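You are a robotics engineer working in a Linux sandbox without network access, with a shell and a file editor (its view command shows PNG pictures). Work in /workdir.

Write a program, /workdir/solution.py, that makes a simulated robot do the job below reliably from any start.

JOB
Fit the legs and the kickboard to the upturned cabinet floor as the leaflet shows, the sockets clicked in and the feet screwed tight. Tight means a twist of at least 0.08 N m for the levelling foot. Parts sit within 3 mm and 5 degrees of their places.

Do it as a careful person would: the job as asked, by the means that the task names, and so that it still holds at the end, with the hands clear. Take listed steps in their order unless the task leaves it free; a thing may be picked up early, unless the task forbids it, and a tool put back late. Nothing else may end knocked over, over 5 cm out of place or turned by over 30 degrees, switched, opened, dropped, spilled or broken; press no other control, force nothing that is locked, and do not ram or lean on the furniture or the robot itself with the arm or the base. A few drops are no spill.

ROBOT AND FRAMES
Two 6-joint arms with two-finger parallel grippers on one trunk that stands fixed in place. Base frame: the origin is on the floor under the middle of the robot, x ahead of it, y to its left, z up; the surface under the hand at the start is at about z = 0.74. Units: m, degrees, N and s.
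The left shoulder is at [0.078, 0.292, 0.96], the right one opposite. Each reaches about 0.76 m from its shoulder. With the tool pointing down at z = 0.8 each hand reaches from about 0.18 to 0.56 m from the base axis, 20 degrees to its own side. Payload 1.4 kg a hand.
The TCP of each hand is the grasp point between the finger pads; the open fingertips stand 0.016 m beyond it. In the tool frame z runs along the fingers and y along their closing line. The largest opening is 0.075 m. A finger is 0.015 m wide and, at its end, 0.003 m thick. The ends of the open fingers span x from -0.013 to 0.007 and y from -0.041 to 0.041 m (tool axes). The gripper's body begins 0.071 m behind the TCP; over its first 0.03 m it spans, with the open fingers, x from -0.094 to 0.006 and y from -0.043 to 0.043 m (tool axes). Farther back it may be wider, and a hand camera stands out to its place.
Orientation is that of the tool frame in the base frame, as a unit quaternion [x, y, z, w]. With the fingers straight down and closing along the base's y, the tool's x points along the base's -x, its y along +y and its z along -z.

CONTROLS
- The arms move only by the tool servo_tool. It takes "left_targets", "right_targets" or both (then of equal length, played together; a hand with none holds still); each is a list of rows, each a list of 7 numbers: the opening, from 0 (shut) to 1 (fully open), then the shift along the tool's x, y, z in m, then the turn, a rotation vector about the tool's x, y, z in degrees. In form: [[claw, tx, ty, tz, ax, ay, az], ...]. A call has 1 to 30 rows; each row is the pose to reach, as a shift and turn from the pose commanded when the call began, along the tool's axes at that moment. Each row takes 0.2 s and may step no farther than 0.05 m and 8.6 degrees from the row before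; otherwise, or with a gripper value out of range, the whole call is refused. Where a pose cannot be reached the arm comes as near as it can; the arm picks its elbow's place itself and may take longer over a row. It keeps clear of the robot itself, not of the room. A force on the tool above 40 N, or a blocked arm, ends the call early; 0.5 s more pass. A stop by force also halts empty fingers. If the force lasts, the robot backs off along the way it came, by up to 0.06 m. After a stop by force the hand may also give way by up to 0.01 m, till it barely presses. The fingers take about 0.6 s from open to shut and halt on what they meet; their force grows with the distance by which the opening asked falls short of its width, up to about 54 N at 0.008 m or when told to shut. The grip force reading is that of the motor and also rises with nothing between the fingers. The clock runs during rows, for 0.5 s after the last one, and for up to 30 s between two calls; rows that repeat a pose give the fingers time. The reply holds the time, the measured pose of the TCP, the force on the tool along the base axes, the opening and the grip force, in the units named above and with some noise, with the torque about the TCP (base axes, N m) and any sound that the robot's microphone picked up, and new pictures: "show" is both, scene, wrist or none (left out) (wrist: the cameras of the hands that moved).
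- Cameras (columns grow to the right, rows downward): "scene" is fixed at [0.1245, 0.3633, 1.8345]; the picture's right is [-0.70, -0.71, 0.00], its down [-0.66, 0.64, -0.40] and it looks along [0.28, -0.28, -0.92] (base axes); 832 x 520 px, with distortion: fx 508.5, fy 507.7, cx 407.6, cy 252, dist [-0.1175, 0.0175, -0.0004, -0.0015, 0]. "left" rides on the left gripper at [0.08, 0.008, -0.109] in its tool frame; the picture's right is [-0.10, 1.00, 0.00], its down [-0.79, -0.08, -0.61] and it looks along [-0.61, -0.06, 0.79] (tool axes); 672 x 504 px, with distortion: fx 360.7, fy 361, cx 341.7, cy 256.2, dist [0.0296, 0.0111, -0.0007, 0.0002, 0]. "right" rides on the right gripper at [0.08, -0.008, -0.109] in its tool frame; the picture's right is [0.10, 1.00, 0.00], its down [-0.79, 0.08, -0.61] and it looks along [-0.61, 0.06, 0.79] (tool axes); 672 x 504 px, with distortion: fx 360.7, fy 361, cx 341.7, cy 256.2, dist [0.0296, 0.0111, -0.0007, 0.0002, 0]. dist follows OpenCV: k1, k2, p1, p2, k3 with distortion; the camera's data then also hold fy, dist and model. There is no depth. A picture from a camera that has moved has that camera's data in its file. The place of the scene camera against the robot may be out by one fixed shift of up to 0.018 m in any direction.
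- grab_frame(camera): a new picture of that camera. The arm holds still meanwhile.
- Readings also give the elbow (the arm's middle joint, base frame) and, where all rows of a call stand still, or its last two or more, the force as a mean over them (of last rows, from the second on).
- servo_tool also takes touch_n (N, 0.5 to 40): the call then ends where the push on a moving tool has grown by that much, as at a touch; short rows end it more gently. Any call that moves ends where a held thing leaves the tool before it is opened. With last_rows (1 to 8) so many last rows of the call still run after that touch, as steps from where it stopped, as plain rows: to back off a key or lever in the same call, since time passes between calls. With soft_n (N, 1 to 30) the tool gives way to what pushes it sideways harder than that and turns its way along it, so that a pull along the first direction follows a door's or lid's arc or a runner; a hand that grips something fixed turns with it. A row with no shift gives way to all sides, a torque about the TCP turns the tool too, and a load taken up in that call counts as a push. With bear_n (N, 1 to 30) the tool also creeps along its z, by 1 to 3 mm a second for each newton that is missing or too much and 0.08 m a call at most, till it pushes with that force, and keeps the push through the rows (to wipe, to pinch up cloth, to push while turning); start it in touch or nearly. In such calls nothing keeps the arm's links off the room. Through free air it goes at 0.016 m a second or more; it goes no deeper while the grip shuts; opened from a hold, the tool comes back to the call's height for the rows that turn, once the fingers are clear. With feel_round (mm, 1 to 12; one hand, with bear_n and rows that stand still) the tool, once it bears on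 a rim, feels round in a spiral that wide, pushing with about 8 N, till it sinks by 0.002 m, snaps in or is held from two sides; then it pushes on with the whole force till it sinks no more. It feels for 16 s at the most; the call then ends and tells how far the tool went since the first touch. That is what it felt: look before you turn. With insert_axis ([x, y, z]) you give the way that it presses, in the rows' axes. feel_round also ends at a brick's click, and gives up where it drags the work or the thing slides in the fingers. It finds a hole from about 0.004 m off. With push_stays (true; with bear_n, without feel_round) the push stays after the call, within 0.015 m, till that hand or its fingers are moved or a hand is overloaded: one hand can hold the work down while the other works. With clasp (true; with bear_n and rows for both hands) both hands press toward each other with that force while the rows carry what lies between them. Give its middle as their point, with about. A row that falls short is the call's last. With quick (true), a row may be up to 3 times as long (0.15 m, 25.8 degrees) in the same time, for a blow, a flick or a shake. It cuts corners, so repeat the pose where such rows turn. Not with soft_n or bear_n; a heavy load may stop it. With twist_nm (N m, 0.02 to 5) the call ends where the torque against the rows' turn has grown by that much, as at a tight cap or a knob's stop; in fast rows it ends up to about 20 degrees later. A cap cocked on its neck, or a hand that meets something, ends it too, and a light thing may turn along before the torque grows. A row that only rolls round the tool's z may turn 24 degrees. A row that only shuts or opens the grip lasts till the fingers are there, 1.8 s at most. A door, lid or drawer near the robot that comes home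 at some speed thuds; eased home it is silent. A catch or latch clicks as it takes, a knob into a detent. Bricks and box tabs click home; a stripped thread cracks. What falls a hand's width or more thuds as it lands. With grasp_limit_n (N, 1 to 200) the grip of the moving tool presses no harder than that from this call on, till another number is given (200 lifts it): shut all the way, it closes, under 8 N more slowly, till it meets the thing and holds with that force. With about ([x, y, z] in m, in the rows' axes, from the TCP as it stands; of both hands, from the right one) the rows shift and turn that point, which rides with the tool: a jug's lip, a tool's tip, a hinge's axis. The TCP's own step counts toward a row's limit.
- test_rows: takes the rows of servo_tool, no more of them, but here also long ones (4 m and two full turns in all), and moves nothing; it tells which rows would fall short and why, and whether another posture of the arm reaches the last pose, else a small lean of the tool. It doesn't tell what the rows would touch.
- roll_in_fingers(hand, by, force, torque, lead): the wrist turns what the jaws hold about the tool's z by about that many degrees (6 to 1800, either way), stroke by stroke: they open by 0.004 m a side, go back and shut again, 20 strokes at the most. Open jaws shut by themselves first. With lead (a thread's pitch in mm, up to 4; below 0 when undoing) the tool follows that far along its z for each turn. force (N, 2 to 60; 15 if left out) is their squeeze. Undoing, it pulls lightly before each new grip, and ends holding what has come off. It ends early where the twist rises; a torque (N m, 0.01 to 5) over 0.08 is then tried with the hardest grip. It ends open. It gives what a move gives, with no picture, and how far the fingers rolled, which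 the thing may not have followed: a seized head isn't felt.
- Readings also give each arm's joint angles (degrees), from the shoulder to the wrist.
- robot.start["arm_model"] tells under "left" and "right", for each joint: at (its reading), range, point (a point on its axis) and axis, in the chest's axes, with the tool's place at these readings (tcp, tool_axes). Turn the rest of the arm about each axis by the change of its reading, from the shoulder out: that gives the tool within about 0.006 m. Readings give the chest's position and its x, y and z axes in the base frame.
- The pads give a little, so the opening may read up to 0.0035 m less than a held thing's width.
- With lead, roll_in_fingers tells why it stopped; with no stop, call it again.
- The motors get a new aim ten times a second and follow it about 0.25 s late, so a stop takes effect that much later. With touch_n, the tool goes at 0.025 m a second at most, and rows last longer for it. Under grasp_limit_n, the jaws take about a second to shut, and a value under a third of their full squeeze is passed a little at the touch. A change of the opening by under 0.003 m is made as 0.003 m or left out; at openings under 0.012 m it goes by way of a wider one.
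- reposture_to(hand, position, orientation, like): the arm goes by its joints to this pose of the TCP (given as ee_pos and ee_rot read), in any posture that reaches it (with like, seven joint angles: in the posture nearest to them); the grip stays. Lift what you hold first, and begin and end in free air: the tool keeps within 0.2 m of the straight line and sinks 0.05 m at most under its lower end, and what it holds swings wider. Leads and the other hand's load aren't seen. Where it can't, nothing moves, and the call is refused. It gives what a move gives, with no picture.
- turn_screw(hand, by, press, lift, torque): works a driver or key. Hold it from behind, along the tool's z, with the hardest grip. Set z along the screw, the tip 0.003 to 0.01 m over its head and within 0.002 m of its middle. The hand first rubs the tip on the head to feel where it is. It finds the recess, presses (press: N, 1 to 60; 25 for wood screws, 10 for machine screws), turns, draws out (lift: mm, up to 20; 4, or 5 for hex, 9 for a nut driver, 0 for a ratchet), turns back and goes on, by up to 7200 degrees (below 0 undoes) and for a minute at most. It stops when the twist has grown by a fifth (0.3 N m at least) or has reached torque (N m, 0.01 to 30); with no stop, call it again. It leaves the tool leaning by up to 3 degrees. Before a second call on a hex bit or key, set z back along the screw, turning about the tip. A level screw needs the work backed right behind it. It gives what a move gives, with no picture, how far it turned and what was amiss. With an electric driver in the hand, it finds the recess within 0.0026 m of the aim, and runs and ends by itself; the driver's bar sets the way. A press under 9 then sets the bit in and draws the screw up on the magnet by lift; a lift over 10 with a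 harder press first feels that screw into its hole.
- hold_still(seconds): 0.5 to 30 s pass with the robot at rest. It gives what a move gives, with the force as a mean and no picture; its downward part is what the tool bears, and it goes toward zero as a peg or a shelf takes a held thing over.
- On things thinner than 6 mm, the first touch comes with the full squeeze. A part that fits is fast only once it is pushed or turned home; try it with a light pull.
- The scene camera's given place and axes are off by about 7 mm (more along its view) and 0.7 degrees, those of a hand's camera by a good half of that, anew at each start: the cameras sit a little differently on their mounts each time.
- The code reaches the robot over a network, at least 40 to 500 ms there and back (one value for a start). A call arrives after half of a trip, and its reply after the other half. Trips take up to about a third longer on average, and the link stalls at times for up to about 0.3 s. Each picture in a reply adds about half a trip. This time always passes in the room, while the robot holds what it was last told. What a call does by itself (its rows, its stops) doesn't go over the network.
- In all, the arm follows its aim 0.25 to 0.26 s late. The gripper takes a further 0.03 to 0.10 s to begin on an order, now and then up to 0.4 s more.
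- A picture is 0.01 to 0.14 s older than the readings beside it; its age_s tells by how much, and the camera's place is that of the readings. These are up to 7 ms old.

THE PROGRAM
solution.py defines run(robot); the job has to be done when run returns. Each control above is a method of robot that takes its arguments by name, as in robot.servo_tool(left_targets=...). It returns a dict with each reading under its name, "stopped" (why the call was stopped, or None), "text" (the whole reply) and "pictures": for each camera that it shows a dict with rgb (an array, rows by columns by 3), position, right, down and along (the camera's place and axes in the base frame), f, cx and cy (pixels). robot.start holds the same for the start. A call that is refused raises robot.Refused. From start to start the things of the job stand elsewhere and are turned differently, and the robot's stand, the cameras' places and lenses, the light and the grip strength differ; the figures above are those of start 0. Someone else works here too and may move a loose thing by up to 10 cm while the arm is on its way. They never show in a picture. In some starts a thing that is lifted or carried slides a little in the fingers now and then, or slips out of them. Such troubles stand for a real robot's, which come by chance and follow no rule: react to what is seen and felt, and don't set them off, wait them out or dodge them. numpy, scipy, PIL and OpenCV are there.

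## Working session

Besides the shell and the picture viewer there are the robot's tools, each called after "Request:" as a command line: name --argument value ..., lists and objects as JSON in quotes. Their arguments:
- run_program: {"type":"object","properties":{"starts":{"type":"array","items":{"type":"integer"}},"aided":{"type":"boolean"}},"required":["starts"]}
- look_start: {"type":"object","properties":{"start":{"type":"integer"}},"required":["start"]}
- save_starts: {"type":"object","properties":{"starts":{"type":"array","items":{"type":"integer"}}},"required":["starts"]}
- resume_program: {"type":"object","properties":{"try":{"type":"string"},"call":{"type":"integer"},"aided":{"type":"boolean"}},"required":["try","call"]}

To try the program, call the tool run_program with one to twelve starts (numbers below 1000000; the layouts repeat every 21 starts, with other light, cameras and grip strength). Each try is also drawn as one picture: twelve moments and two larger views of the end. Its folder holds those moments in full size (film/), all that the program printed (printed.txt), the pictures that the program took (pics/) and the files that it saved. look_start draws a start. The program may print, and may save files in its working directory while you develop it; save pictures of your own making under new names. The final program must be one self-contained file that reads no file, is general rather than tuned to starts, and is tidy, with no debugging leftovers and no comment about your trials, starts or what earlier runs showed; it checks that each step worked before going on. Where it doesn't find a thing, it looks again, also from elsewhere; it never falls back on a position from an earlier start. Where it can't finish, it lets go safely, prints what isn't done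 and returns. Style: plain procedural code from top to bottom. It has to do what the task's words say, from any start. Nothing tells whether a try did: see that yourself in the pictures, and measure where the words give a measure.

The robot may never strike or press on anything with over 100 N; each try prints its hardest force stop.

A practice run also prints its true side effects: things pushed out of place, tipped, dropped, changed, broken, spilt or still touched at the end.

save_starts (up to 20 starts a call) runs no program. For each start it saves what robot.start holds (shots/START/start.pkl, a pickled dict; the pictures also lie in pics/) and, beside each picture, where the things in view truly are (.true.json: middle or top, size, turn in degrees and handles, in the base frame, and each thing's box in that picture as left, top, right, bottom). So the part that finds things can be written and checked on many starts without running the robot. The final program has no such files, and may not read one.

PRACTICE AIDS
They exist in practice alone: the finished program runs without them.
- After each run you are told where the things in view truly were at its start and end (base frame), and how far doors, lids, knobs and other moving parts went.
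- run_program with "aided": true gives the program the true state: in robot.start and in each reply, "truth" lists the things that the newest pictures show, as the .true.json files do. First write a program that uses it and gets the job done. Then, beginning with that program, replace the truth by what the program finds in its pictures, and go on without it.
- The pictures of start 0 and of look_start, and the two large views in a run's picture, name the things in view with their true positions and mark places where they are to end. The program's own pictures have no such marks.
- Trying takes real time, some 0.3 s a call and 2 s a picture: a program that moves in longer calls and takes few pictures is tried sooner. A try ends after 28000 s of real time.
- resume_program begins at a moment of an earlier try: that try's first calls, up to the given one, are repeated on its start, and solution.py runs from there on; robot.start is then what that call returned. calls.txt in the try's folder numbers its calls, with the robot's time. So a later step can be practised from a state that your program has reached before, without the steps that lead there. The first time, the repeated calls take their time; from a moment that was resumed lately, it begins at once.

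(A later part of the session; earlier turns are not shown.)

```bash
cd /workdir && ls && wc -l src/* && cat src/p70_fitting*
```

```text
an1.py
an10.py
an11.py
an12.py
an13.py
an14.py
an2.py
an3.py
an4.py
an5.py
an6.py
an7.py
an8.py
an9.py
base0.py
base1.py
build.py
det.py
dev.py
exp1.py
exp10.py
exp2.py
exp3.py
exp4.py
exp5.py
exp6.py
exp7.py
exp8.py
exp9.py
fake.py
fg1.py
fitpic.py
hooks.py
kin.py
lib_dev.py
pic.py
pics
replay.py
runs
sh1.py
shapefit.py
sheet.py
shots
solution.py
src
src_ctx6
start0
t_floor.py
tmp
   110 src/p00_head.py
   137 src/p10_shapes.py
   226 src/p20_vision.py
   107 src/p30_arm.py
   261 src/p40_moving.py
   254 src/p45_clearance.py
   235 src/p50_calibration.py
   354 src/p55_survey.py
   305 src/p60_planning.py
   298 src/p65_handling.py
   308 src/p70_fitting.py
   119 src/p80_board.py
   109 src/p90_run.py
  2823 total
# ---------------------------------------------------------------- fitting the small parts

THREAD = 0.012
PITCH = 0.004
# Per part: the heights over home and the pushes by which it goes down, once it has entered.
WAYS_DOWN = {"socket": [(-0.0005, force) for force in (8, 16, 22, 28, 33)],
             "leg": [(0.002, 0), (-0.001, 4)],
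             "clip": [(0.055, 0), (0.04, 0), (0.022, 0), (0.005, 0), (-0.001, 4)],
             "foot": [(THREAD + 0.008, 0), (THREAD + 0.002, 0), (THREAD - 0.002, 0)]}


def fitted(kind, seat):
    return next((t for t in things_of(kind) if t.get("seat") == seat), None)


def floor_near(view, seat, others):
    """The floor's pose as a view has it, weighted toward one seat."""
    things = floor_things(WORLD["floor"]["pose"])
    things.insert(0, things.pop(seat + 1))
    things += [t for t in obstacles() if "seat" in t and t["kind"] in ("socket", "leg")]
    others = drawn(WORLD["floor"], *things) + others
    slack = np.r_[0.006, 0.006, 0.002, 0.005, 0.005, 0.02]
    fit = fit_edges([view], things, others, slack, (10, 5, 3, 2))
    if fit["share"] < 0.85:
        fit = better(fit, *(fit_edges([view], things, others, slack, reaches)
                            for reaches in (NARROW, (18, 10, 5, 3, 2))))
    dbg_fit("floor", [view], things, others, fit)  #D
    if fit["share"] < 0.55 or fit["count"] < 25:
        raise RuntimeError("the cabinet floor isn't where it was")
    move_floor(standing(fit["pose"], FLOOR_TOP) @ frame(place=-SEATS[seat]))
    return fit["pose"] @ frame(place=-SEATS[seat])


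def sight_home(view, seat, target):
    """The held part's fitted pose as a view has it; target gives it in the floor's frame."""
    held = ARMS[view["hand"]]["held"]
    held["thing"]["pose"] = view["tool"] @ held["grip"]
    return floor_near(view, seat, [held["thing"]]) @ target


def best_target(hand, seat):
    """The held part's fitted pose in the floor's frame, turned as suits the grip."""
    held = ARMS[hand]["held"]
    kind = held["thing"]["kind"]
    costs = seat_costs(hand, held["thing"], seat, inverse(held["grip"])[None], 1.0)[:, 0]
    if not np.isfinite(costs.min()):
        raise RuntimeError("the %s can't be fitted as it is held" % kind)
    return home_of(kind, seat, turns_of(kind)[costs.argmin()])


def line_up(hand, seat):
    """Measure the held part beside its seat and bring it over that. Returns its target."""
    rim = FITS[ARMS[hand]["held"]["thing"]["kind"]][1]
    show_part(hand, over(WORLD["floor"]["pose"] @ best_target(hand, seat), rim + 0.018))
    target = best_target(hand, seat)
    waiting = tool_for(hand, over(WORLD["floor"]["pose"] @ target, rim + 0.016))
    if leeway(joints_for(hand, waiting)) > -4 * DEG:
        travel(hand, joints_for(hand, waiting), 0.6)
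    return target


def hover(hand, seat, target, home):
    """Bring the held part to just over the rim. Returns its fitted pose and whether it is true.

    The second joint alone lets the part down the last bit, so the part waits on that joint's arc.
    """
    kind = ARMS[hand]["held"]["thing"]["kind"]
    rim = over(home, FITS[kind][1])
    drop = jacobian(hand, joints_for(hand, tool_for(hand, rim)), rim[:3, 3])[:3, 1]
    drop /= -drop[2]
    reply = run_in(hand, joints_for(hand, tool_for(hand, shifted(rim, -0.005 * drop))), show="wrist")
    for trims in range(5):
        view = hand_view(hand, reply)
        if kind == "socket":
            measure_grip(view, False)
        home = sight_home(view, seat, target)
        place = part_now(hand)[:3, 3]
        miss = place - over(home, FITS[kind][1])[:3, 3]
        height, miss = miss[2], miss + miss[2] * drop
        dbg("hover", kind, trims, height / MM, (miss / MM).round(1))  #D
        if height < 0.013 and np.linalg.norm(miss) < FITS[kind][2]:
            return home, True
        if trims == 4 or not 0.0005 < height < 0.013 or np.linalg.norm(miss) > 0.008:
            return home, False
        reply = trim(hand, place, miss, show="wrist")


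def let_down(hand, rim):
    """Lower the held part to just under a rim, by the second joint alone."""
    goal = posture(hand)
    goal[1] -= (height_over(hand, rim) + 0.002) / jacobian(hand, goal, rim[:3, 3])[2, 1]
    for more in (0.2, 0.7, 1.2):
        follow(hand, np.linspace(posture(hand), goal + (0, more * DEG, 0, 0, 0, 0), 5)[1:])
        dbg_part("dropped", hand, rim)  #D
        if height_over(hand, rim) < 0.0005:
            return


def enter(hand, seat, target):
    """Let the held part down on its seat until it sinks in. Returns its fitted pose, if it does."""
    kind = ARMS[hand]["held"]["thing"]["kind"]
    rim, depth = FITS[kind][1], 0.005 if kind == "socket" else 0.008
    home = WORLD["floor"]["pose"] @ target
    for attempt in range(4):
        home, true = hover(hand, seat, target, home)
        if not true:
            continue
        let_down(hand, over(home, rim))
        height = min(rim - depth, height_over(hand, home) - 0.001)
        view = hand_view(hand, lower(hand, home, height, 0, show="wrist"))
        home = sight_home(view, seat, target)
        miss = apply(inverse(over(home, rim)), part_now(hand)[:3, 3])
        dbg_part("landed %d" % attempt, hand, over(home, rim))  #D
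        allowed = (0.01 if miss[2] < -0.007 else 0.003 if miss[2] < -0.4 * depth
                   else 0.0008 * (kind == "socket"))
        if np.hypot(*miss[:2]) < allowed:
            return home
    return None


def push_home(hand, seat, target, home):
    """Take a part that has entered all the way down. Tells whether it got there."""
    kind = ARMS[hand]["held"]["thing"]["kind"]
    WORLD["sounds"] = ""
    for height, force in WAYS_DOWN[kind]:
        lower(hand, home, height, force)
        if kind == "socket" and "snap" in WORLD["sounds"]:
            return True
        if height_over(hand, home) > height + 0.012:
            return False
    for _ in range(3):
        view = hand_view(hand, relax(hand, show="wrist"))
        measure_grip(view, False)
        home = sight_home(view, seat, target)
        miss = step_between(over(home, THREAD * (kind == "foot")), part_now(hand))
        dbg("pushed", kind, mmd(miss))  #D
        square = kind != "clip" or abs(miss[5]) < 2 * DEG
        if square and miss[2] < (0.0012 if kind == "socket" else 0.004):
            return True
        lower(hand, home, *WAYS_DOWN[kind][-1])
    return False


def seated_pose(kind, seat, pose):
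    """A part's pose on its seat, if a measured pose in the floor's frame is about that."""
    keyed = kind in ("socket", "leg")
    home = home_of(kind, seat, yaw_of(pose) - keyed * wrap(yaw_of(pose), np.pi / 2))
    miss, thread = pose[:3, 3] - home[:3, 3], THREAD * (kind == "foot")
    dbg("seated?", kind, mmd(step_between(home, pose)), yaw_of(pose) / DEG)  #D
    proud = {"socket": 0.005 if "snap" in WORLD["sounds"] else 0.0025,
             "foot": THREAD + 0.007}.get(kind, 0.005)
    if np.hypot(*miss[:2]) > 0.005 or tilt_of(pose) > 6 * DEG or miss[2] > proud:
        return None
    if abs(yaw_of(pose)) > {"clip": 4, "board": 1.4}.get(kind, 180) * DEG:
        return None
    return WORLD["floor"]["pose"] @ over(home, np.clip(miss[2], 0, thread))


def on_thread(hand):
    """Whether the hand holds a foot that is in its leg, and would lift the leg with it."""
    starts = apply(WORLD["floor"]["pose"], SEATS + (FITS["foot"][0] + THREAD) * UP)
    return (ARMS[hand]["held"]["thing"]["kind"] == "foot"
            and np.linalg.norm(starts - part_now(hand)[:3, 3], axis=1).min() < 0.009)


def fit_part(hand, seat):
    """Fit the held part, and see that it stays."""
    thing = ARMS[hand]["held"]["thing"]
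    kind = thing["kind"]
    for _ in range(4):
        target = line_up(hand, seat)
        home = enter(hand, seat, target)
        if (home is not None and push_home(hand, seat, target, home)) or on_thread(hand):
            break
        rise = FITS[kind][1] + 0.018 - height_over(hand, WORLD["floor"]["pose"] @ target)
        unhindered(hand, glide(hand, raised(hand, max(rise, 0.005)), 0.2))
    else:
        raise RuntimeError("the %s doesn't go into its place" % kind)
    view = let_go(hand)
    target = over(target, THREAD * (kind == "foot"))
    thing["pose"] = WORLD["floor"]["pose"] @ target
    floor = floor_near(view, seat, [])
    thing["pose"] = floor @ target
    fit = measure(view, thing, spread(3, 3), (10, 5, 3, 2))
    pose = seated_pose(kind, seat, inverse(floor) @ fit["pose"])
    dbg_truth(kind, thing["pose"][:2, 3])  #D
    if fit["share"] < 0.5 or pose is None:
        raise RuntimeError("the %s hasn't stayed in its place" % kind)
    thing.update(seat=seat, pose=pose)


# ---------------------------------------------------------------- screwing the feet in

KNOB = 0.055


def widest_stroke(hand, top, things):
    """Tool turns for the widest clockwise stroke about a foot, with as little pitch as will do."""
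    bearing = bearing_of(hand, top)
    best, most = [], 0
    for pitch in np.arange(0, 42, 4) * DEG:
        turns = hand_turn(bearing + np.arange(78, -79, -6) * DEG, pitch)
        costs = strain(hand, frame(turns, top) @ frame(place=-PAD), WIDEST, things, 0.012, most=0.4)
        labels, count = ndimage.label(costs < 0.5)
        for label in range(1, count + 1):
            worth = (1 - costs[labels == label]).sum() * np.exp(-pitch / (45 * DEG))
            if worth > most:
                best, most = turns[labels == label], worth
    return most, hand, best


def knob_of(foot):
    return apply(foot["pose"], KNOB * UP)


def sight_foot(view, foot):
    """Measure a foot in its leg. Returns how far it has yet to go in, and how it leans."""
    slack = np.r_[0.003, 0.003, 0.003, 0.02, 0.02, 0.3]
    fit = measure(view, foot, slack, (14, 6, 3, 2))
    for shift in prism(circle(0.006, 6), 0, 0)[:6]:
        if fit["share"] < 0.7:
            start = dict(foot, pose=shifted(foot["pose"], shift))
            fit = better(fit, measure(view, start, slack, (22, 11, 5, 3, 2)))
    if fit["share"] < 0.5:
        raise RuntimeError("a foot isn't where it was")
    home = WORLD["floor"]["pose"] @ home_of("foot", foot["seat"])
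    height = fit["pose"][2, 3] - home[2, 3]
    foot["pose"] = over(standing(fit["pose"], home[2, 3]), np.clip(height, 0, THREAD))
    dbg("foot height", height / MM)  #D
    dbg_truth("foot", home[:2, 3])  #D
    return height, tilt_of(fit["pose"])


def turn_in(hand, foot, turns, height):
    """Make a stroke with the held foot, bit by bit near the thread's end. Tells if it got stiff."""
    tool, knob = tool_now(hand), knob_of(foot)
    knob -= tool[:3, 1] * (tool[:3, 1] @ (knob - tool[:3, 3]))
    sink = np.minimum(PITCH * np.arange(len(turns)) / 60, max(height, 0))
    tools = over(frame(turns @ turns[0].T, knob) @ shifted(tool, -knob), -sink)[1:]
    for bit in np.array_split(tools, 1 if height > 0.0065 else len(tools) // 3):
        reply = follow(hand, joints_for(hand, bit), twist_nm=0.15)
        dbg_arm("turned", hand, bit[-1])  #D
        if not holds(hand, "foot"):
            raise RuntimeError("the fingers have slipped off a foot")
        if reply["stopped"] or reply[hand + "_wrist_torque"][2] > 0.26:
            return True
    return False


def resists(hand, knob):
    """Twist the held foot a little further with the hardest grip. Tells whether it stays behind."""
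    set_claw(hand, 0.0, 6, grasp_limit_n=200)
    goal = frame(rot_z(-4 * DEG), knob) @ shifted(tool_now(hand), -knob)
    follow(hand, joints_for(hand, goal), rest=3)
    short = step_between(goal, tool_now(hand))[5]
    dbg_arm("twist", hand, goal)  #D
    relax(hand)
    return short > 1.5 * DEG


def press_on(hand, foot, turn):
    """Press on a foot with the shut fingers, so that its socket clicks in again."""
    tool = frame(turn, knob_of(foot) + 0.009 * UP) @ frame(place=(0.002, 0, -0.016))
    unhindered(hand, glide(hand, over(tool, 0.02)))
    set_claw(hand, 0.0)
    run_in(hand, joints_for(hand, over(tool, 0.003)))
    q = joints_for(hand, over(tool, -0.002))
    for force in (3, 12, 22, 30, 0):
        follow(hand, q, load=-force * jacobian(hand, q)[2], rest=2)
        dbg_arm("pressed", hand, tool)  #D
    unhindered(hand, glide(hand, over(tool, 0.02)))


def screw_tight(foot):
    """Turn a foot in by its knob, stroke by stroke, until it is down and tight, and upright."""
    things = obstacles(foot, fitted("leg", foot["seat"]))
    _, hand, turns = max((widest_stroke(hand, knob_of(foot) - THREAD * UP, things) for hand in HANDS),
                         key=lambda stroke: stroke[0])
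    if len(turns) < 5:
        raise RuntimeError("no hand has room to turn a foot")
    dbg("STROKE", hand, len(turns), np.arccos(-turns[0][2, 2]) / DEG)  #D
    park(other_hand(hand))
    reached = middle = len(turns) // 2
    above = drawn_up(hand, frame(turns[middle], knob_of(foot)) @ frame(place=-PAD), 0.03)
    reply = travel(hand, joints_for(hand, above), claw=1.0, rest=2, show="wrist")
    sight_foot(hand_view(hand, reply), foot)
    check_aim(hand)
    unhindered(hand, glide(hand, frame(turns[middle], knob_of(foot)) @ frame(place=-PAD)))
    for _ in range(int(1500 / (6 * len(turns) - 12)) + 4):
        tools = frame(turns[reached::-1], knob_of(foot)) @ frame(place=-PAD)
        reply = unhindered(hand, follow(hand, joints_for(hand, tools), rest=2, show="wrist"))
        height, _ = sight_foot(hand_view(hand, reply), foot)
        grasp(hand, "foot", 15)
        stiff = turn_in(hand, foot, turns, height)
        reached = int((turns * tool_now(hand)[:3, :3]).sum((1, 2)).argmax())
        sunk = min(PITCH * reached / 60, max(height, 0))
        foot["pose"] = over(foot["pose"], -sunk)
        tight = height - sunk < (0.005 if stiff else 0.002) and resists(hand, knob_of(foot))
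        set_claw(hand, WIDEST)
        if tight:
            break
    else:
        raise RuntimeError("a foot doesn't get tight")
    reply = unhindered(hand, glide(hand, raised(hand, 0.03), rest=2, show="wrist"))
    if sight_foot(hand_view(hand, reply), foot)[1] > 2.1 * DEG:
        press_on(hand, foot, turns[middle])
    foot.update(tight=True, pose=WORLD["floor"]["pose"] @ home_of("foot", foot["seat"]))
```

```bash
cd /workdir && cat src/p00_head* src/p30_arm* && cat exp10.py && cat build.py
```

```text
"""Fit sockets, legs, clips, feet and kickboard to the upturned cabinet floor.

The hand cameras measure everything against edge models of the parts. The floor's holes and
edges also calibrate the arms, whose readings are some millimetres and degrees off.
"""
from itertools import combinations, permutations, product

import cv2
import numpy as np
from scipy import ndimage
from scipy.optimize import least_squares, linear_sum_assignment
from scipy.spatial import ConvexHull
from scipy.spatial.distance import cdist
from scipy.spatial.transform import Rotation

MM = 0.001
DEG = np.pi / 180
TABLE = 0.74
AREA = np.array([(0.15, -0.62), (0.95, 0.72)])
HANDS = ("left", "right")
SIDE = {"left": 1.0, "right": -1.0}
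UP = np.array([0.0, 0.0, 1.0])


# ---------------------------------------------------------------- frames

def rot_about(axis, angle):
    """Turns about a base axis, one for each angle."""
    turn = np.zeros(np.shape(angle) + (3, 3))
    a, b = (axis + 1) % 3, (axis + 2) % 3
    turn[..., axis, axis] = 1
    turn[..., a, a] = turn[..., b, b] = np.cos(angle)
    turn[..., b, a] = np.sin(angle)
    turn[..., a, b] = -turn[..., b, a]
    return turn


def rot_x(angle):
    return rot_about(0, angle)


def rot_y(angle):
    return rot_about(1, angle)


def rot_z(angle):
    return rot_about(2, angle)


def frame(turn=np.eye(3), place=(0, 0, 0)):
    pose = np.zeros(np.broadcast_shapes(turn.shape[:-2], np.shape(place)[:-1]) + (4, 4))
    pose[..., :3, :3], pose[..., :3, 3], pose[..., 3, 3] = turn, place, 1
    return pose


def inverse(pose):
    back = np.swapaxes(pose[..., :3, :3], -1, -2)
    return frame(back, -(back @ pose[..., :3, 3:])[..., 0])


def apply(pose, points):
    """Points carried by one pose, or the same points by each of many poses."""
    points = np.asarray(points, float)
    place = pose[..., None, :3, 3] if points.ndim > 1 else pose[..., :3, 3]
    return points @ np.swapaxes(pose[..., :3, :3], -1, -2) + place


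def shifted(pose, by):
    return frame(pose[..., :3, :3], pose[..., :3, 3] + by)


def turn_of(vector):
    return cv2.Rodrigues(np.asarray(vector, float))[0]


def vector_of(turn):
    return Rotation.from_matrix(turn).as_rotvec()


def moved(pose, step):
    """The pose shifted and turned about its own origin, along the base axes."""
    return frame(turn_of(step[3:]) @ pose[:3, :3], pose[:3, 3] + step[:3])


def step_between(old, new):
    turn = new[..., :3, :3] @ np.swapaxes(old[..., :3, :3], -1, -2)
    return np.concatenate([new[..., :3, 3] - old[..., :3, 3], vector_of(turn)], -1)


def yaw_of(pose):
    return np.arctan2(pose[1, 0] - pose[0, 1], pose[0, 0] + pose[1, 1])


def tilt_of(pose):
    return np.arccos(np.clip(pose[2, 2], -1, 1))


def wrap(angle, period=2 * np.pi):
    return (angle + period / 2) % period - period / 2


def unit(vector):
    return vector / (np.linalg.norm(vector, axis=-1, keepdims=True) + 1e-12)


def spread(millimetres, degrees):
    """Standard deviations of a pose step."""
    return np.r_[np.ones(3) * millimetres * MM, np.ones(3) * degrees * DEG]


# ---------------------------------------------------------------- arm geometry

SHOULDER = {hand: np.array([0.06, 0.3 * SIDE[hand], 0.9599]) for hand in HANDS}
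LOWEST = np.array([-100, -50, 24, -84, 6, -114]) * DEG
HIGHEST = np.array([125, 114, 168, 84, 174, 114]) * DEG
MIDWAY = np.array([20, 30, 90, 40, 90, 0]) * DEG
DOWN = np.diag([-1.0, 1.0, -1.0])
# Carries poses as an arm reads them to where they are; the robot doesn't stand quite level.
STANCE = {hand: np.eye(4) for hand in HANDS}


def chain(hand, q):
    """Tool pose, joint places and joint axes; q may hold many postures."""
    side, q = SIDE[hand], np.asarray(q)
    base = STANCE[hand][:3, :3] @ rot_z(-side * q[..., 0])
    upper = base @ rot_y(q[..., 1])
    fore = upper @ rot_y(q[..., 2] - np.pi / 2)
    wrist = fore @ rot_y(q[..., 3])
    swung = wrist @ rot_z(side * (q[..., 4] - np.pi / 2))
    rolled = swung @ rot_x(-side * q[..., 5])
    links = [0 * base[..., 0], 0.02 * base[..., 0], 0.264 * upper[..., 2],
             fore @ (0.245, 0, 0.06), 0.074 * wrist[..., 0], 0 * base[..., 0]]
    places = apply(STANCE[hand], SHOULDER[hand]) + np.cumsum(np.stack(links, -2), -2)
    axes = np.stack([-side * base[..., 2], base[..., 1], base[..., 1], base[..., 1],
                     side * wrist[..., 2], -side * swung[..., 0]], -2)
    tool = frame(rolled @ rot_y(np.pi / 2), places[..., 5, :] + rolled @ (0.1663, 0, -0.044))
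    return tool, places, axes


def tool_at(hand, q):
    return chain(hand, q)[0]


def jacobian(hand, q, point=None):
    tool, places, axes = chain(hand, q)
    return np.vstack([np.cross(axes, (tool[:3, 3] if point is None else point) - places).T, axes.T])


def joints_for(hand, tool):
    """The posture for each tool pose; the elbow comes out straight where it is too far."""
    tool = inverse(STANCE[hand]) @ tool
    side, turn = SIDE[hand], tool[..., :3, :3]
    centre = tool[..., :3, 3] - turn @ (0.044, 0, 0.1663) - SHOULDER[hand]
    bearing = np.arctan2(centre[..., 1], centre[..., 0])
    local = rot_z(-bearing) @ turn
    dip = wrap(np.arctan2(-local[..., 2, 2], local[..., 0, 2]) - np.pi / 2) + np.pi / 2
    swing = np.arcsin(np.clip(local[..., 1, 2], -1, 1))
    rest = rot_z(-swing) @ rot_y(-dip) @ local
    roll = np.arctan2(rest[..., 2, 1], rest[..., 1, 1])
    out = np.hypot(centre[..., 0], centre[..., 1]) - 0.02 - 0.074 * np.cos(dip)
    up = centre[..., 2] + 0.074 * np.sin(dip)
    upper, fore = 0.264, np.hypot(0.245, 0.06)
    bend = np.arccos(np.clip((out ** 2 + up ** 2 - upper ** 2 - fore ** 2) / (2 * upper * fore),
                             -1, 1))
    lift = np.arctan2(out, up) - np.arctan2(fore * np.sin(bend), upper + fore * np.cos(bend))
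    elbow = bend + np.arctan2(0.06, 0.245)
    return np.stack([-side * bearing, lift, elbow, dip - lift - elbow + np.pi / 2,
                     np.pi / 2 + side * swing, -side * roll], -1)


def leeway(q):
    """The angle that is left to the nearest joint limit."""
    return np.minimum(q - LOWEST, HIGHEST - q).min(-1)


def bent(q, least):
    """The posture with the elbow bent at least so far, and the tool about where it was."""
    return q + np.maximum(least - q[..., 2:3], 0) * np.array([0, -0.49, 1, -0.51, 0, 0])


def bearing_of(hand, point):
    away = point - SHOULDER[hand]
    return np.arctan2(away[..., 1], away[..., 0])


def hand_turn(yaw, pitch, lean=0.0):
    """Fingers down, pitched away from the camera's side, then turned about the vertical."""
    return rot_z(yaw) @ rot_y(-np.asarray(pitch)) @ rot_x(lean) @ DOWN


def weight_torques(hand, q):
    tool, places, axes = chain(hand, q)
    middles = (places[..., 1:4, :] + places[..., 2:5, :]) / 2
    masses = [(1.47, middles[..., 0, :], 2), (0.98, middles[..., 1, :], 3),
              (0.47, middles[..., 2, :], 4), (1.0, places[..., 5, :] + 0.07 * tool[..., :3, 2], 6)]
    return sum((np.cross(point[..., None, :] - places, -9.8 * mass * UP) * axes).sum(-1)
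               * (np.arange(6) < carriers) for mass, point, carriers in masses)


# An arm's errors: joint offsets, the camera's seat, sag per N m, joint gains, and its stance.
ERRORS = np.r_[np.zeros(12), np.array([0, 0.02, 0.12, 0.4, 0.15, 0]) * DEG, np.zeros(11)]
ERROR_SPREAD = np.r_[np.full(6, 1.6 * DEG), spread(3, 0.6),
                     np.array([0.01, 0.03, 0.1, 0.3, 0.5, 0.01]) * DEG, np.full(6, 0.003),
                     0.002, 0.002, 0.004, 0.6 * DEG, 0.9 * DEG]
PLAY = np.array([0.15, 0.02, 0.0, 0.09, 0.13, 0.07]) * DEG


def joint_error(hand, q, way, errors):
    """True minus read joint angles; way tells to which side each motor pulls."""
    return (errors[:6] + errors[12:18] * weight_torques(hand, q) + errors[18:24] * (q - MIDWAY)
            - PLAY * way)


def stance_of(hand, errors):
    return moved(frame(place=SHOULDER[hand]), np.r_[errors[24:], 0]) @ frame(place=-SHOULDER[hand])


def run(robot):
    restore(robot)
    for xy in ((.35,.19),(.478,.193),(.478,-.038)):
        foot=min(things_of('foot'),key=lambda t:np.linalg.norm(t['pose'][:2,3]-xy))
        things = obstacles(foot, fitted("leg", foot["seat"]))
        _, hand, turns = max((widest_stroke(hand, knob_of(foot), things) for hand in HANDS), key=lambda stroke: stroke[0])
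        park(other_hand(hand)); middle=len(turns)//2
        above = drawn_up(hand, frame(turns[middle], knob_of(foot)) @ frame(place=-PAD), 0.03)
        view=hand_view(hand,travel(hand, joints_for(hand, above), claw=1.0, rest=2, show="wrist"))
        sight_foot(view, foot)
        fl=floor_near(view,foot['seat'],[foot]); dbg('offset',(apply(inverse(fl),knob_of(foot))-SEATS[foot['seat']])/MM)
        press_on(hand,foot,turns[middle])
        dbg('SOUNDS',WORLD['sounds'])
        view=hand_view(hand,travel(hand, joints_for(hand, above), claw=1.0, rest=2, show="wrist"))
        sight_foot(view, foot)
        fl=floor_near(view,foot['seat'],[foot]); dbg('offset',(apply(inverse(fl),knob_of(foot))-SEATS[foot['seat']])/MM)
        dbg_truth('socket',xy)
import sys,glob,re,pickle,base64
# build.py release | build.py dev [extra.py ..] [RUN:CALL]
src=''.join(open(f).read() for f in sorted(glob.glob('/workdir/src/p*.py')))
if sys.argv[1]=='release':
    src=''.join(l for l in src.splitlines(True) if not l.rstrip().endswith('#D')).rstrip()+'\n'
else:
    src+='\n'+open('/workdir/hooks.py').read()
    for a in sys.argv[2:]:
        if a.startswith('W:'):
            _,w,n=a.split(':'); src+='\n_STATE=(%d,%r)\n'%(int(n),base64.b64encode(open(f'/workdir/tmp/world{w}.pkl','rb').read()))
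        elif ':' in a:
            run,n=a.split(':'); f=open(f'/workdir/runs/{run}/log.pkl','rb')
            while True:
                l=pickle.load(f)
                if l[0]=='state' and l[1]==int(n): break
            src+='\n_STATE=(%d,%r)\n'%(l[1],base64.b64encode(l[2]))
        else: src+='\n'+open(a).read()
    src+='\nrun=_logged(run)\n'
compile(src,'solution.py','exec'); open('/workdir/solution.py','w').write(src); print(len(src.splitlines()),'lines')
```

```bash
cd /workdir && cat src/p40_moving* src/p45*
```

```text
# ---------------------------------------------------------------- moving

WORLD = {}
ARMS = {}
STIFFNESS = np.array([80.0, 80.0, 80.0, 12.0, 10.0, 10.0])
FRICTION = np.array([0.42, 1.35, 1.05, 1.05, 0.95, 0.68]) * DEG
RUN_UP = np.array([1.0, 1.8, 1.5, -3.0, 1.6, 1.3]) * DEG
# A joint may run on to its aim, so on the way over things none is led downward.
NOT_DOWN = np.array([np.inf, 0, 0, np.inf, np.inf, np.inf])
STRAIGHT = 42 * DEG
WIDEST = 0.075
BOARD_WEIGHT = 3.2


def picture_pose(picture):
    turn = Rotation.from_matrix(np.c_[picture["right"], picture["down"], picture["along"]])
    return frame(turn.as_matrix(), picture["position"])


def read_joints(hand, reply):
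    """The joint readings, sharpened by the finer reading of the tool's pose."""
    q = np.array(reply[hand + "_joint angles"])[[0, 1, 3, 4, 5, 6]] * DEG
    read = STANCE[hand] @ frame(Rotation.from_quat(reply[hand + "_ee_rot"]).as_matrix(),
                                reply[hand + "_ee_pos"])
    scale = spread(0.1, 0.08)
    rows = np.vstack([jacobian(hand, q) / scale[:, None], np.eye(6) / (0.04 * DEG)])
    misses = np.r_[step_between(tool_at(hand, q), read) / scale, np.zeros(6)]
    return q + np.linalg.lstsq(rows, misses, rcond=None)[0]


def begin(robot):
    WORLD.update(robot=robot, reply=robot.start, things=[], sightings=[], sounds="", floor=None,
                 views=[], failed=[], plan={}, known=False, ground=None, slack=0.0,
                 random=np.random.default_rng(0),
                 white={hand: np.full(3, 180.0) for hand in HANDS})
    for hand in HANDS:
        STANCE[hand] = np.eye(4)
        q = read_joints(hand, robot.start)
        ARMS[hand] = {
            "q": q, "aim": q, "sure": False, "way": np.zeros(6), "claw": 1.0, "held": None,
            "opening": WIDEST, "errors": ERRORS.copy(), "calibrated": False,
            "drag": np.c_[np.zeros(6), FRICTION],
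            "doubt": np.tile(np.diag([0.7, 0.2]) ** 2, (6, 1, 1)),
            "picture": robot.start["pictures"][hand],
            "seat": inverse(tool_at(hand, q)) @ picture_pose(robot.start["pictures"][hand])}


def burden(hand, q):
    """How far the weight of the board, if the hand holds it, bends each joint."""
    held = ARMS[hand]["held"]
    if not held or held["thing"]["kind"] != "board":
        return np.zeros(6)
    middle = apply(tool_at(hand, q) @ held["grip"], 0.055 * UP)
    return jacobian(hand, q, middle)[2] * BOARD_WEIGHT / STIFFNESS


def lag_of(hand):
    """How far each joint trails its aim, apart from its sag."""
    arm = ARMS[hand]
    return arm["aim"] - arm["q"] - arm["drag"][:, 0] - burden(hand, arm["q"])


def note(reply):
    """Take over the readings of a reply."""
    WORLD["reply"] = reply
    WORLD["sounds"] += str(reply.get("heard") or "")
    for hand, arm in ARMS.items():
        arm["q"] = read_joints(hand, reply)
        arm["opening"] = reply[hand + "_opening"]
        arm["way"] = np.tanh(3 * lag_of(hand) / FRICTION)
    return reply


def posture(hand):
    """The true joint angles."""
    arm = ARMS[hand]
    return arm["q"] + joint_error(hand, arm["q"], arm["way"], arm["errors"])


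def tool_now(hand):
    return tool_at(hand, posture(hand))


def as_read(hand, q, way=0.0):
    errors = ARMS[hand]["errors"]
    return q - joint_error(hand, q - errors[:6], way, errors)


def row_lengths(hand, postures):
    """The length of each step between postures, in rows at full speed."""
    tools = tool_at(hand, postures)
    steps = step_between(tools[:-1], tools[1:])
    return np.maximum(np.linalg.norm(steps[:, :3], axis=1) / 0.042,
                      np.linalg.norm(steps[:, 3:], axis=1) / (7.5 * DEG))


def rows_through(hand, aims):
    """The aims with as many more between them as the robot needs."""
    rows = []
    for last, aim in zip([ARMS[hand]["aim"]] + aims, aims):
        size = 4 * row_lengths(hand, np.linspace(last, aim, 5)).max()
        rows += list(np.linspace(last, aim, int(size) + 2)[1:])
    return rows


def paced(hand, path, paces):
    """Postures, one a row, along a path; they keep under its paces, start gently and end gently."""
    along = np.r_[0, np.cumsum(row_lengths(hand, path) + 1e-9)]
    limits = np.ones(len(path)) * paces
    limits[[0, -1]] = np.minimum(limits[[0, -1]], 0.15)
    speeds = np.sqrt((limits ** 2 + 0.4 * np.abs(along[:, None] - along)).min(1))
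    times = np.r_[0, np.cumsum(2 * np.diff(along) / (speeds[1:] + speeds[:-1]))]
    ticks = np.linspace(0, times[-1], int(times[-1]) + 2)[1:]
    return np.column_stack([np.interp(ticks, times, angles) for angles in path.T])


def send(hand, aims, claw=None, **options):
    """Play joint aims, one a row.

    The robot's own aim isn't sure after a stop, a nearly straight elbow or a joint at its limit,
    nor after a long way.
    """
    arm = ARMS[hand]
    arm["claw"] = arm["claw"] if claw is None else float(np.clip(claw, 0, 1))
    aims = np.clip(bent(aims, LOWEST[2]), LOWEST - 3 * DEG, HIGHEST + 3 * DEG)
    arm["sure"] &= aims[:, 2].min() > STRAIGHT and leeway(aims).min() > 0
    while len(aims):
        steps = inverse(tool_at(hand, arm["aim"])) @ tool_at(hand, aims[:30])
        turns = vector_of(steps[:, :3, :3]) / DEG
        count = np.cumprod(np.linalg.norm(turns, axis=1) < 90).sum()
        rows = np.c_[np.full(len(steps), arm["claw"]), steps[:, :3, 3], turns][:count]
        extra = {key: value for key, value in options.items() if key != "show" or count == len(aims)}
        reply = WORLD["robot"].servo_tool(**{hand + "_targets": rows.tolist()}, **extra)
        arm["aim"], aims = aims[count - 1], aims[count:]
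        if reply["stopped"]:
            arm["aim"], arm["sure"] = read_joints(hand, reply), False
            return note(reply)
        note(reply)
        if any(key.startswith(hand + " hand out of reach") for key in reply):
            far = row_lengths(hand, np.array([arm["q"], arm["aim"]]))[0] > 0.75
            arm["aim"] = arm["q"]
            reply = dict(take_aim(hand), stopped="out of reach" if far else None, pictures={})
            if far:
                return reply
            aims = np.array(rows_through(hand, list(aims)))
    return reply


def friction_share(hand, q):
    """The friction in the second joint grows with its load."""
    return np.where(np.arange(6) == 1, 0.3 + 0.085 * np.abs(weight_torques(hand, q)), 1.0)


def learn_drag(hand, before, sides):
    """Update the sag and friction of the joints that were just driven to these sides."""
    arm = ARMS[hand]
    went = (arm["q"] - before) * sides / DEG
    lag = arm["aim"] - arm["q"] - burden(hand, arm["q"])
    for j in np.nonzero(sides)[0]:
        doubt = arm["doubt"][j] + np.diag([0.04, 0.005])
        row = np.array([1.0, sides[j] * friction_share(hand, arm["q"])[j]])
        miss = lag[j] - row @ arm["drag"][j]
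        if went[j] > 0.35 or miss * sides[j] > 0:
            gain = doubt @ row / (row @ doubt @ row + 0.3 ** 2)
            arm["drag"][j] += gain * miss
            doubt = doubt - np.outer(gain, row @ doubt)
        arm["drag"][j, 1] = np.clip(arm["drag"][j, 1], 0.5 * FRICTION[j], 1.6 * FRICTION[j])
        arm["doubt"][j] = doubt


def follow(hand, postures, claw=None, load=0.0, rest=1, lead=np.inf, **options):
    """Move through true postures, one a row, leading each joint by its friction, up to lead.

    load holds joint torques to add; rest is the number of rows for which the last one is kept.
    """
    arm = ARMS[hand]
    if arm["q"][2] < 17 * DEG:
        take_aim(hand)
    last, way, aims = posture(hand), np.zeros(6), []
    for q in np.atleast_2d(postures):
        moves = np.abs(q - last) > 0.1 * DEG
        way = np.where(moves, np.sign(q - last), way)
        side = np.where(way != 0, way, arm["way"])
        friction = arm["drag"][:, 1] * friction_share(hand, q) * (side + way) / 2
        aims.append(as_read(hand, q, side) + arm["drag"][:, 0] + np.minimum(friction, lead)
                    + load / STIFFNESS + burden(hand, q))
        last = np.where(moves, q, last)
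    rest += 3 * (aims[-1][2] < STRAIGHT)
    return send(hand, np.array(rows_through(hand, aims) + aims[-1:] * rest), claw, **options)


def sweep(hand, postures, pace, **options):
    """Move smoothly through postures."""
    return follow(hand, paced(hand, filled([posture(hand), *postures]), pace), **options)


def filled(postures):
    """The postures with more between them, in small steps."""
    return np.vstack([np.linspace(a, b, int(np.abs(a - b).max() / (2 * DEG)) + 2)
                      for a, b in zip(postures, postures[1:])])


def glide(hand, goal, pace=0.3, **options):
    """Move the tool along the straight way to a pose."""
    start = tool_now(hand)
    poses = [moved(start, part * step_between(start, goal)) for part in np.linspace(0, 1, 7)[1:]]
    return sweep(hand, joints_for(hand, np.array(poses)), pace, **options)


def run_in(hand, q, joints=1.0, **options):
    """Come down to a posture with a run-up for the joints; from rest they would jump."""
    start = q - joints * RUN_UP
    check_aim(hand)
    unhindered(hand, sweep(hand, [start], 0.25))
    before = ARMS[hand]["q"]
    reply = unhindered(hand, follow(hand, np.linspace(start, q, 6)[1:], rest=2, **options))
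    if q[2] > 34 * DEG:
        learn_drag(hand, before, np.sign(joints * RUN_UP))
    return reply


def trim(hand, point, miss, **options):
    """Make up for a level miss of a point by the wrist alone, which stops more exactly."""
    q = posture(hand)
    q[3:5] -= np.linalg.solve(jacobian(hand, q, point)[:2, 3:5], miss[:2])
    return run_in(hand, q, np.array([0, 0, 0, 0.6, 1, 0]), **options)


def relax(hand, **options):
    """Stop pushing."""
    return follow(hand, posture(hand), **options)


def set_claw(hand, opening, rows=4, **options):
    return send(hand, np.array([ARMS[hand]["aim"]] * rows), opening / WIDEST, **options)


def take_aim(hand):
    """Give the arm a known aim again, where it stands, with the elbow bent the usual way."""
    arm, robot = ARMS[hand], WORLD["robot"]
    aim = bent(arm["q"] + arm["drag"][:, 0] + burden(hand, arm["q"]), 28 * DEG)
    tool = inverse(STANCE[hand]) @ tool_at(hand, aim)
    try:
        reply = robot.reposture_to(hand=hand, position=tool[:3, 3].tolist(),
                                   orientation=Rotation.from_matrix(tool[:3, :3]).as_quat().tolist(),
                                   like=np.insert(aim / DEG, 2, 0).tolist())
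    except robot.Refused:
        dbg("take_aim refused", (aim / DEG).round())  #D
        return WORLD["reply"]
    dbg("resync", hand[0], ((arm["aim"] - aim) / DEG).round(1), ((read_joints(hand, reply) - arm["q"]) / DEG).round(1))  #D
    arm["aim"], arm["sure"] = aim, True
    return note(reply)


def check_aim(hand):
    """Renew an aim that isn't sure, or lies farther off than the arm's friction explains."""
    arm = ARMS[hand]
    if not arm["sure"] or (np.abs(lag_of(hand)) > arm["drag"][:, 1] + 0.9 * DEG).any():
        take_aim(hand)


# ---------------------------------------------------------------- keeping clear

# What each thing takes up, in mm: middle, half sizes, and whether it is round about z.
BULK = {
    "socket": [((0, 0, 8), (29, 29, 8), False), ((0, 0, 27), (23, 23, 11), True)],
    "leg": [((0, 0, 47.5), (16, 16, 47.5), True)],
    "foot": [((0, 0, 15), (10, 10, 15), True), ((0, 0, 39), (17, 17, 9), True),
             ((0, 0, 56), (27, 27, 8), True)],
    "clip": [((0, 0, 8), (21, 21, 8), True), ((0, 29, 8), (10, 10, 8), False)],
    "floor": [((0, 0, -8), (170, 120, 8), False)],
    "board": [((0, 0, 57.5), (170, 8, 57.5), False), ((-115, -12, 38), (15, 5, 16), False),
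              ((115, -12, 38), (15, 5, 16), False)],
    "stand": [((0, 0, 15), (69, 30, 15), False)],
    "block": [((0, 0, 21), (78, 78, 21), False)],
    "leaflet": [((0, 0, z + 19), (215, 97 - 0.36 * z, 19), False) for z in range(0, 265, 38)],
    "trunk": [((40, 0, 800), (146, 456, 58), False), ((-20, 0, 1300), (75, 75, 500), True)],
    "shoulders": [((60, y, 900), (72, 72, 120), True) for y in (-300, 300)],
}
TRUNK = {"kind": "trunk", "pose": np.eye(4)}


def finger_balls():
    balls = []
    for z, far, radius in ((14, -10, 2), (7, -13, 2), (0, -18, 2.5), (-8, -25, 3.5), (-17, -33, 5),
                           (-28, -42, 7), (-42, -55, 10), (-58, -85, 11)):
        for x in np.linspace(7 - radius, far + radius, int(-far / (6 + radius)) + 2):
            balls.append((x, radius, z, radius))
    return np.array(balls) * MM


FINGER_BALLS = finger_balls()
BODY_BALLS = MM * np.array(
    [(x, y, -82, 14) for x in (-80, -56, -32, -8) for y in (-32, -11, 11, 32)]
    + [(-44, 0, -120, 34), (-44, 0, -160, 38), (15, 0, -125, 8), (35, 0, -122, 8),
       (55, 0, -119, 8)]
    + [(x, y, z, radius) for x, z, radius in ((78, -118, 12), (88, -137, 18)) for y in (-6, 6)])


def skin(kind):
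    """Points on a thing's surface."""
    points = []
    for middle, half, round_ in BULK[kind]:
        if round_:
            points.append(middle + prism(circle(half[0], 12), -half[2], half[2]))
            points.append(middle + layers((circle(half[0], 12), 0)))
        else:
            points.append(np.add(middle, box(*(np.linspace(-h, h, int(h / 12) + 2) for h in half))))
    return np.vstack(points) * MM


SKINS = {kind: skin(kind) for kind in ("socket", "leg", "foot", "clip", "board")}


def distance_to(thing, points):
    back, shape = inverse(thing["pose"]) / MM, np.shape(points)[:-1]
    local = (back[:3, :3] @ np.reshape(points, (-1, 3)).T + back[:3, 3:]).astype(np.float32)
    nearest = np.inf
    for middle, half, round_ in BULK[thing["kind"]]:
        x, y, z = (np.abs(row - at) for row, at in zip(local, middle))
        out = [np.sqrt(x * x + y * y) - half[0]] if round_ else [x - half[0], y - half[1]]
        out.append(z - half[2])
        nearest = np.minimum(nearest, np.sqrt(sum(np.maximum(way, 0) ** 2 for way in out))
                             + np.minimum(np.maximum.reduce(out), 0))
    return nearest.reshape(shape) * MM


def hand_balls(opening):
    finger = FINGER_BALLS + (0, opening / 2, 0, 0)
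    return np.vstack([finger, finger * (1, -1, 1, 1), BODY_BALLS])


def arm_balls(hand, q):
    """Middles and radii of balls that cover the arm's links."""
    places = chain(hand, q)[1]
    spots = [(1, 0.5, 0.045), (1, 1.0, 0.06), (2, 0.25, 0.05), (2, 0.5, 0.04), (2, 0.75, 0.04),
             (2, 1.0, 0.045), (3, 0.6, 0.05)]
    middles = [places[..., j, :] * (1 - part) + places[..., j + 1, :] * part for j, part, _ in spots]
    return np.stack(middles, -2), np.array([radius for _, _, radius in spots])


def gaps(middles, radii, things, table=True):
    """The least distance of each row of balls from the things; far ones aren't measured.

    A thing marked as tippy has a margin round it, and beyond that its distance counts by half.
    """
    gap = (middles[..., 2] - radii).min(-1) - TABLE if table else np.ones(middles.shape[:-2])
    centres = (middles[:, 0] + middles[:, -1]) / 2
    size = np.sqrt(((middles - centres[:, None]) ** 2 @ np.ones(3)).max(-1)) + radii.max()
    for thing in things:
        margin, care = (0.005, 2) if thing.get("tippy") else (0, 1)
        near = distance_to(thing, centres) - size - margin < np.clip(gap * care, 0, 0.06)
        if near.any():
            apart = (distance_to(thing, middles[near]) - radii).min(-1) - margin
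            gap[near] = np.min([gap[near], apart, apart / care], 0)
    return gap


def obstacles(*but):
    held = [arm["held"]["thing"] for arm in ARMS.values() if arm["held"]]
    return [t for t in WORLD["things"] if not any(t is other for other in list(but) + held)]


def drawn(*but):
    """The things that show in pictures, and aren't held."""
    return obstacles(*but) + [TRUNK]


def other_hand(hand):
    return HANDS[hand == "left"]


def clearance(hand, postures, opening, things, load=np.zeros((0, 4))):
    """For each posture, how clear the arm is of the things, and of the robot by its readings."""
    balls, things = np.vstack([hand_balls(opening), load]), things + [TRUNK]
    gap = np.minimum(gaps(apply(tool_at(hand, postures), balls[:, :3]), balls[:, 3], things),
                     gaps(*arm_balls(hand, postures), things))
    postures = as_read(hand, postures)
    own, sizes = arm_balls(hand, postures)
    middles = apply(tool_at(hand, postures), balls[:, :3])
    body = [{"kind": kind, "pose": STANCE[hand]} for kind in ("trunk", "shoulders")]
    upper = np.sqrt((middles - own[:, :1]) ** 2 @ np.ones(3)) - balls[:, 3] - 0.055
    return gap, np.min([gaps(middles, balls[:, 3], body, False) - 0.004, upper.min(-1),
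                        gaps(own, sizes, body[:1], False)], 0)


def load_balls(hand):
    """Points that cover what the hand holds, as balls."""
    held = ARMS[hand]["held"]
    points = apply(held["grip"], SKINS[held["thing"]["kind"]]) if held else np.zeros((0, 3))
    return np.c_[points, np.zeros(len(points))]


def rough_balls(hand, q):
    """A few balls that cover the whole arm."""
    balls = MM * np.array([(-10, 0, -10, 50), (-44, 0, -75, 75), (-44, 0, -150, 45),
                           (30, 0, -120, 20), (80, 0, -114, 25)])
    return np.vstack([np.column_stack(arm_balls(hand, q)),
                      np.c_[apply(tool_at(hand, q), balls[:, :3]), balls[:, 3]]])


def room(hand, postures):
    """For each posture, how clear the arm and its load are of the things and the robot."""
    postures, opening = np.atleast_2d(postures), ARMS[hand]["opening"]
    held = ARMS[other_hand(hand)]["held"]
    loads = [dict(held["thing"], pose=part_now(other_hand(hand)))] if held else []
    gap = np.minimum(*clearance(hand, postures, opening, obstacles() + loads, load_balls(hand)))
    balls = np.vstack([hand_balls(opening), load_balls(hand)])
    own, sizes = arm_balls(hand, postures)
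    middles = np.concatenate([apply(tool_at(hand, postures), balls[:, :3]), own], -2)
    for *middle, radius in rough_balls(other_hand(hand), posture(other_hand(hand))):
        apart = np.linalg.norm(middles - middle, axis=-1) - np.r_[balls[:, 3], sizes] - radius
        gap = np.minimum(gap, apart.min(-1) - 0.01)
    return gap


def way_room(hand, postures):
    """What room a way has to spare; near its ends it needs no more than they have."""
    path = filled(postures)
    gap = room(hand, path)
    places = tool_at(hand, path)[:, :3, 3]
    wanted, needed = 0.03, 0.012
    for end in (0, -1):
        apart = np.linalg.norm(places - places[end], axis=1) + 0.1 * np.abs(path - path[end]).max(1)
        wanted = np.minimum(wanted, gap[end] - 0.003 + 0.25 * apart)
        needed = np.minimum(needed, gap[end] - 0.006 + 0.06 * apart)
    return (gap - wanted).min() if (gap > needed).all() else -np.inf


def as_easy(q, start, give):
    """Whether a posture keeps off the limits and a straight elbow, or is about as near as start."""
    return (leeway(q) > min(leeway(start), 0) - give * DEG
            and q[2] > min(start[2], STRAIGHT) - (2 + 2 * give) * DEG)


def lifted(hand, q, height):
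    """The posture that has the hand and its load above that height, tipped as little as it can."""
    tool, _, axes = chain(hand, q)
    balls = np.vstack([hand_balls(ARMS[hand]["opening"]), load_balls(hand)])
    outward = np.cross(axes[1], UP)
    for tip, back in sorted(product(range(0, 50, 4), range(0, 30, 2)), key=lambda c: c[0] + 3 * c[1]):
        pose = moved(tool, np.r_[-0.01 * back * outward, -tip * DEG * axes[1]])
        rise = height - (apply(pose, balls[:, :3])[:, 2] - balls[:, 3]).min()
        if rise <= 0 and not tip and not back:
            return q
        higher = joints_for(hand, shifted(pose, max(rise, 0) * UP))
        if as_easy(higher, q, 0):
            return higher
    return q


def way_out(hand, q, height):
    """The clearest way from a posture up to a height: at once, or drawn back first."""
    tool = tool_at(hand, q)
    inward = unit((SHOULDER[hand] - tool[:3, 3]) * (1, 1, 0))
    shifts = np.array([0 * UP, 0.03 * UP, -0.05 * tool[:3, 2], 0.03 * unit(UP + inward)])
    best, most = [q], -np.inf
    for back in joints_for(hand, shifted(tool, shifts)):
        if most < 0 and as_easy(back, q, 2):
            way = [q, back, lifted(hand, back, height)]
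            best, most = max((best, most), (way, way_room(hand, way)), key=lambda pair: pair[1])
    return best


def ways_to(hand, goal):
    """Ways worth trying: over all that may stand on the table, unless the goal is near."""
    start, ends = posture(hand), []
    if np.abs(step_between(*tool_at(hand, np.array([start, goal]))) / spread(120, 25)).max() < 1:
        yield [start, goal]
    for height in (0.87, 0.9, 0.93, 0.97, 1.02):
        first, last = way_out(hand, start, height), way_out(hand, goal, height)[::-1]
        ends.append((first, last))
        yield first + last
        yield first + [lifted(hand, (first[-1] + last[0]) / 2, height)] + last
    for first, last in ends * 14:
        between = np.array([first[-1], last[0]]) + WORLD["random"].normal(0, 18 * DEG, (2, 6))
        yield first + list(np.clip(between, LOWEST, HIGHEST)) + last


def plan_way(hand, goal):
    """Postures that lead to the goal, raised as far as the things on the way need it."""
    best, most = None, -np.inf
    for tried, way in enumerate(ways_to(hand, goal)):
        spare = way_room(hand, way)
        if spare > most:
            best, most = way, spare
        if most > -0.0004 * tried:
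            break
    return best


def unhindered(hand, reply):
    if reply["stopped"]:
        raise RuntimeError("the %s arm was stopped: %s" % (hand, reply["stopped"]))
    return reply


def travel(hand, goal, pace=0.9, **options):
    """Go to a posture by a clear way, the slower the less room it has."""
    check_aim(hand)
    way = plan_way(hand, goal)
    if way is None:
        raise RuntimeError("the %s arm has no clear way" % hand)
    path = filled(way)
    paces = np.clip(room(hand, path) / 0.065, 0.2, pace)
    ARMS[hand]["sure"] &= np.ptp(path, axis=0).max() < 25 * DEG
    return unhindered(hand, follow(hand, paced(hand, path, paces), lead=NOT_DOWN, **options))


def park(hand):
    goal = np.array([-35, -25, 75, 60, 90, 0]) * DEG
    if np.abs(posture(hand) - goal).max() > 6 * DEG:
        travel(hand, goal)
```

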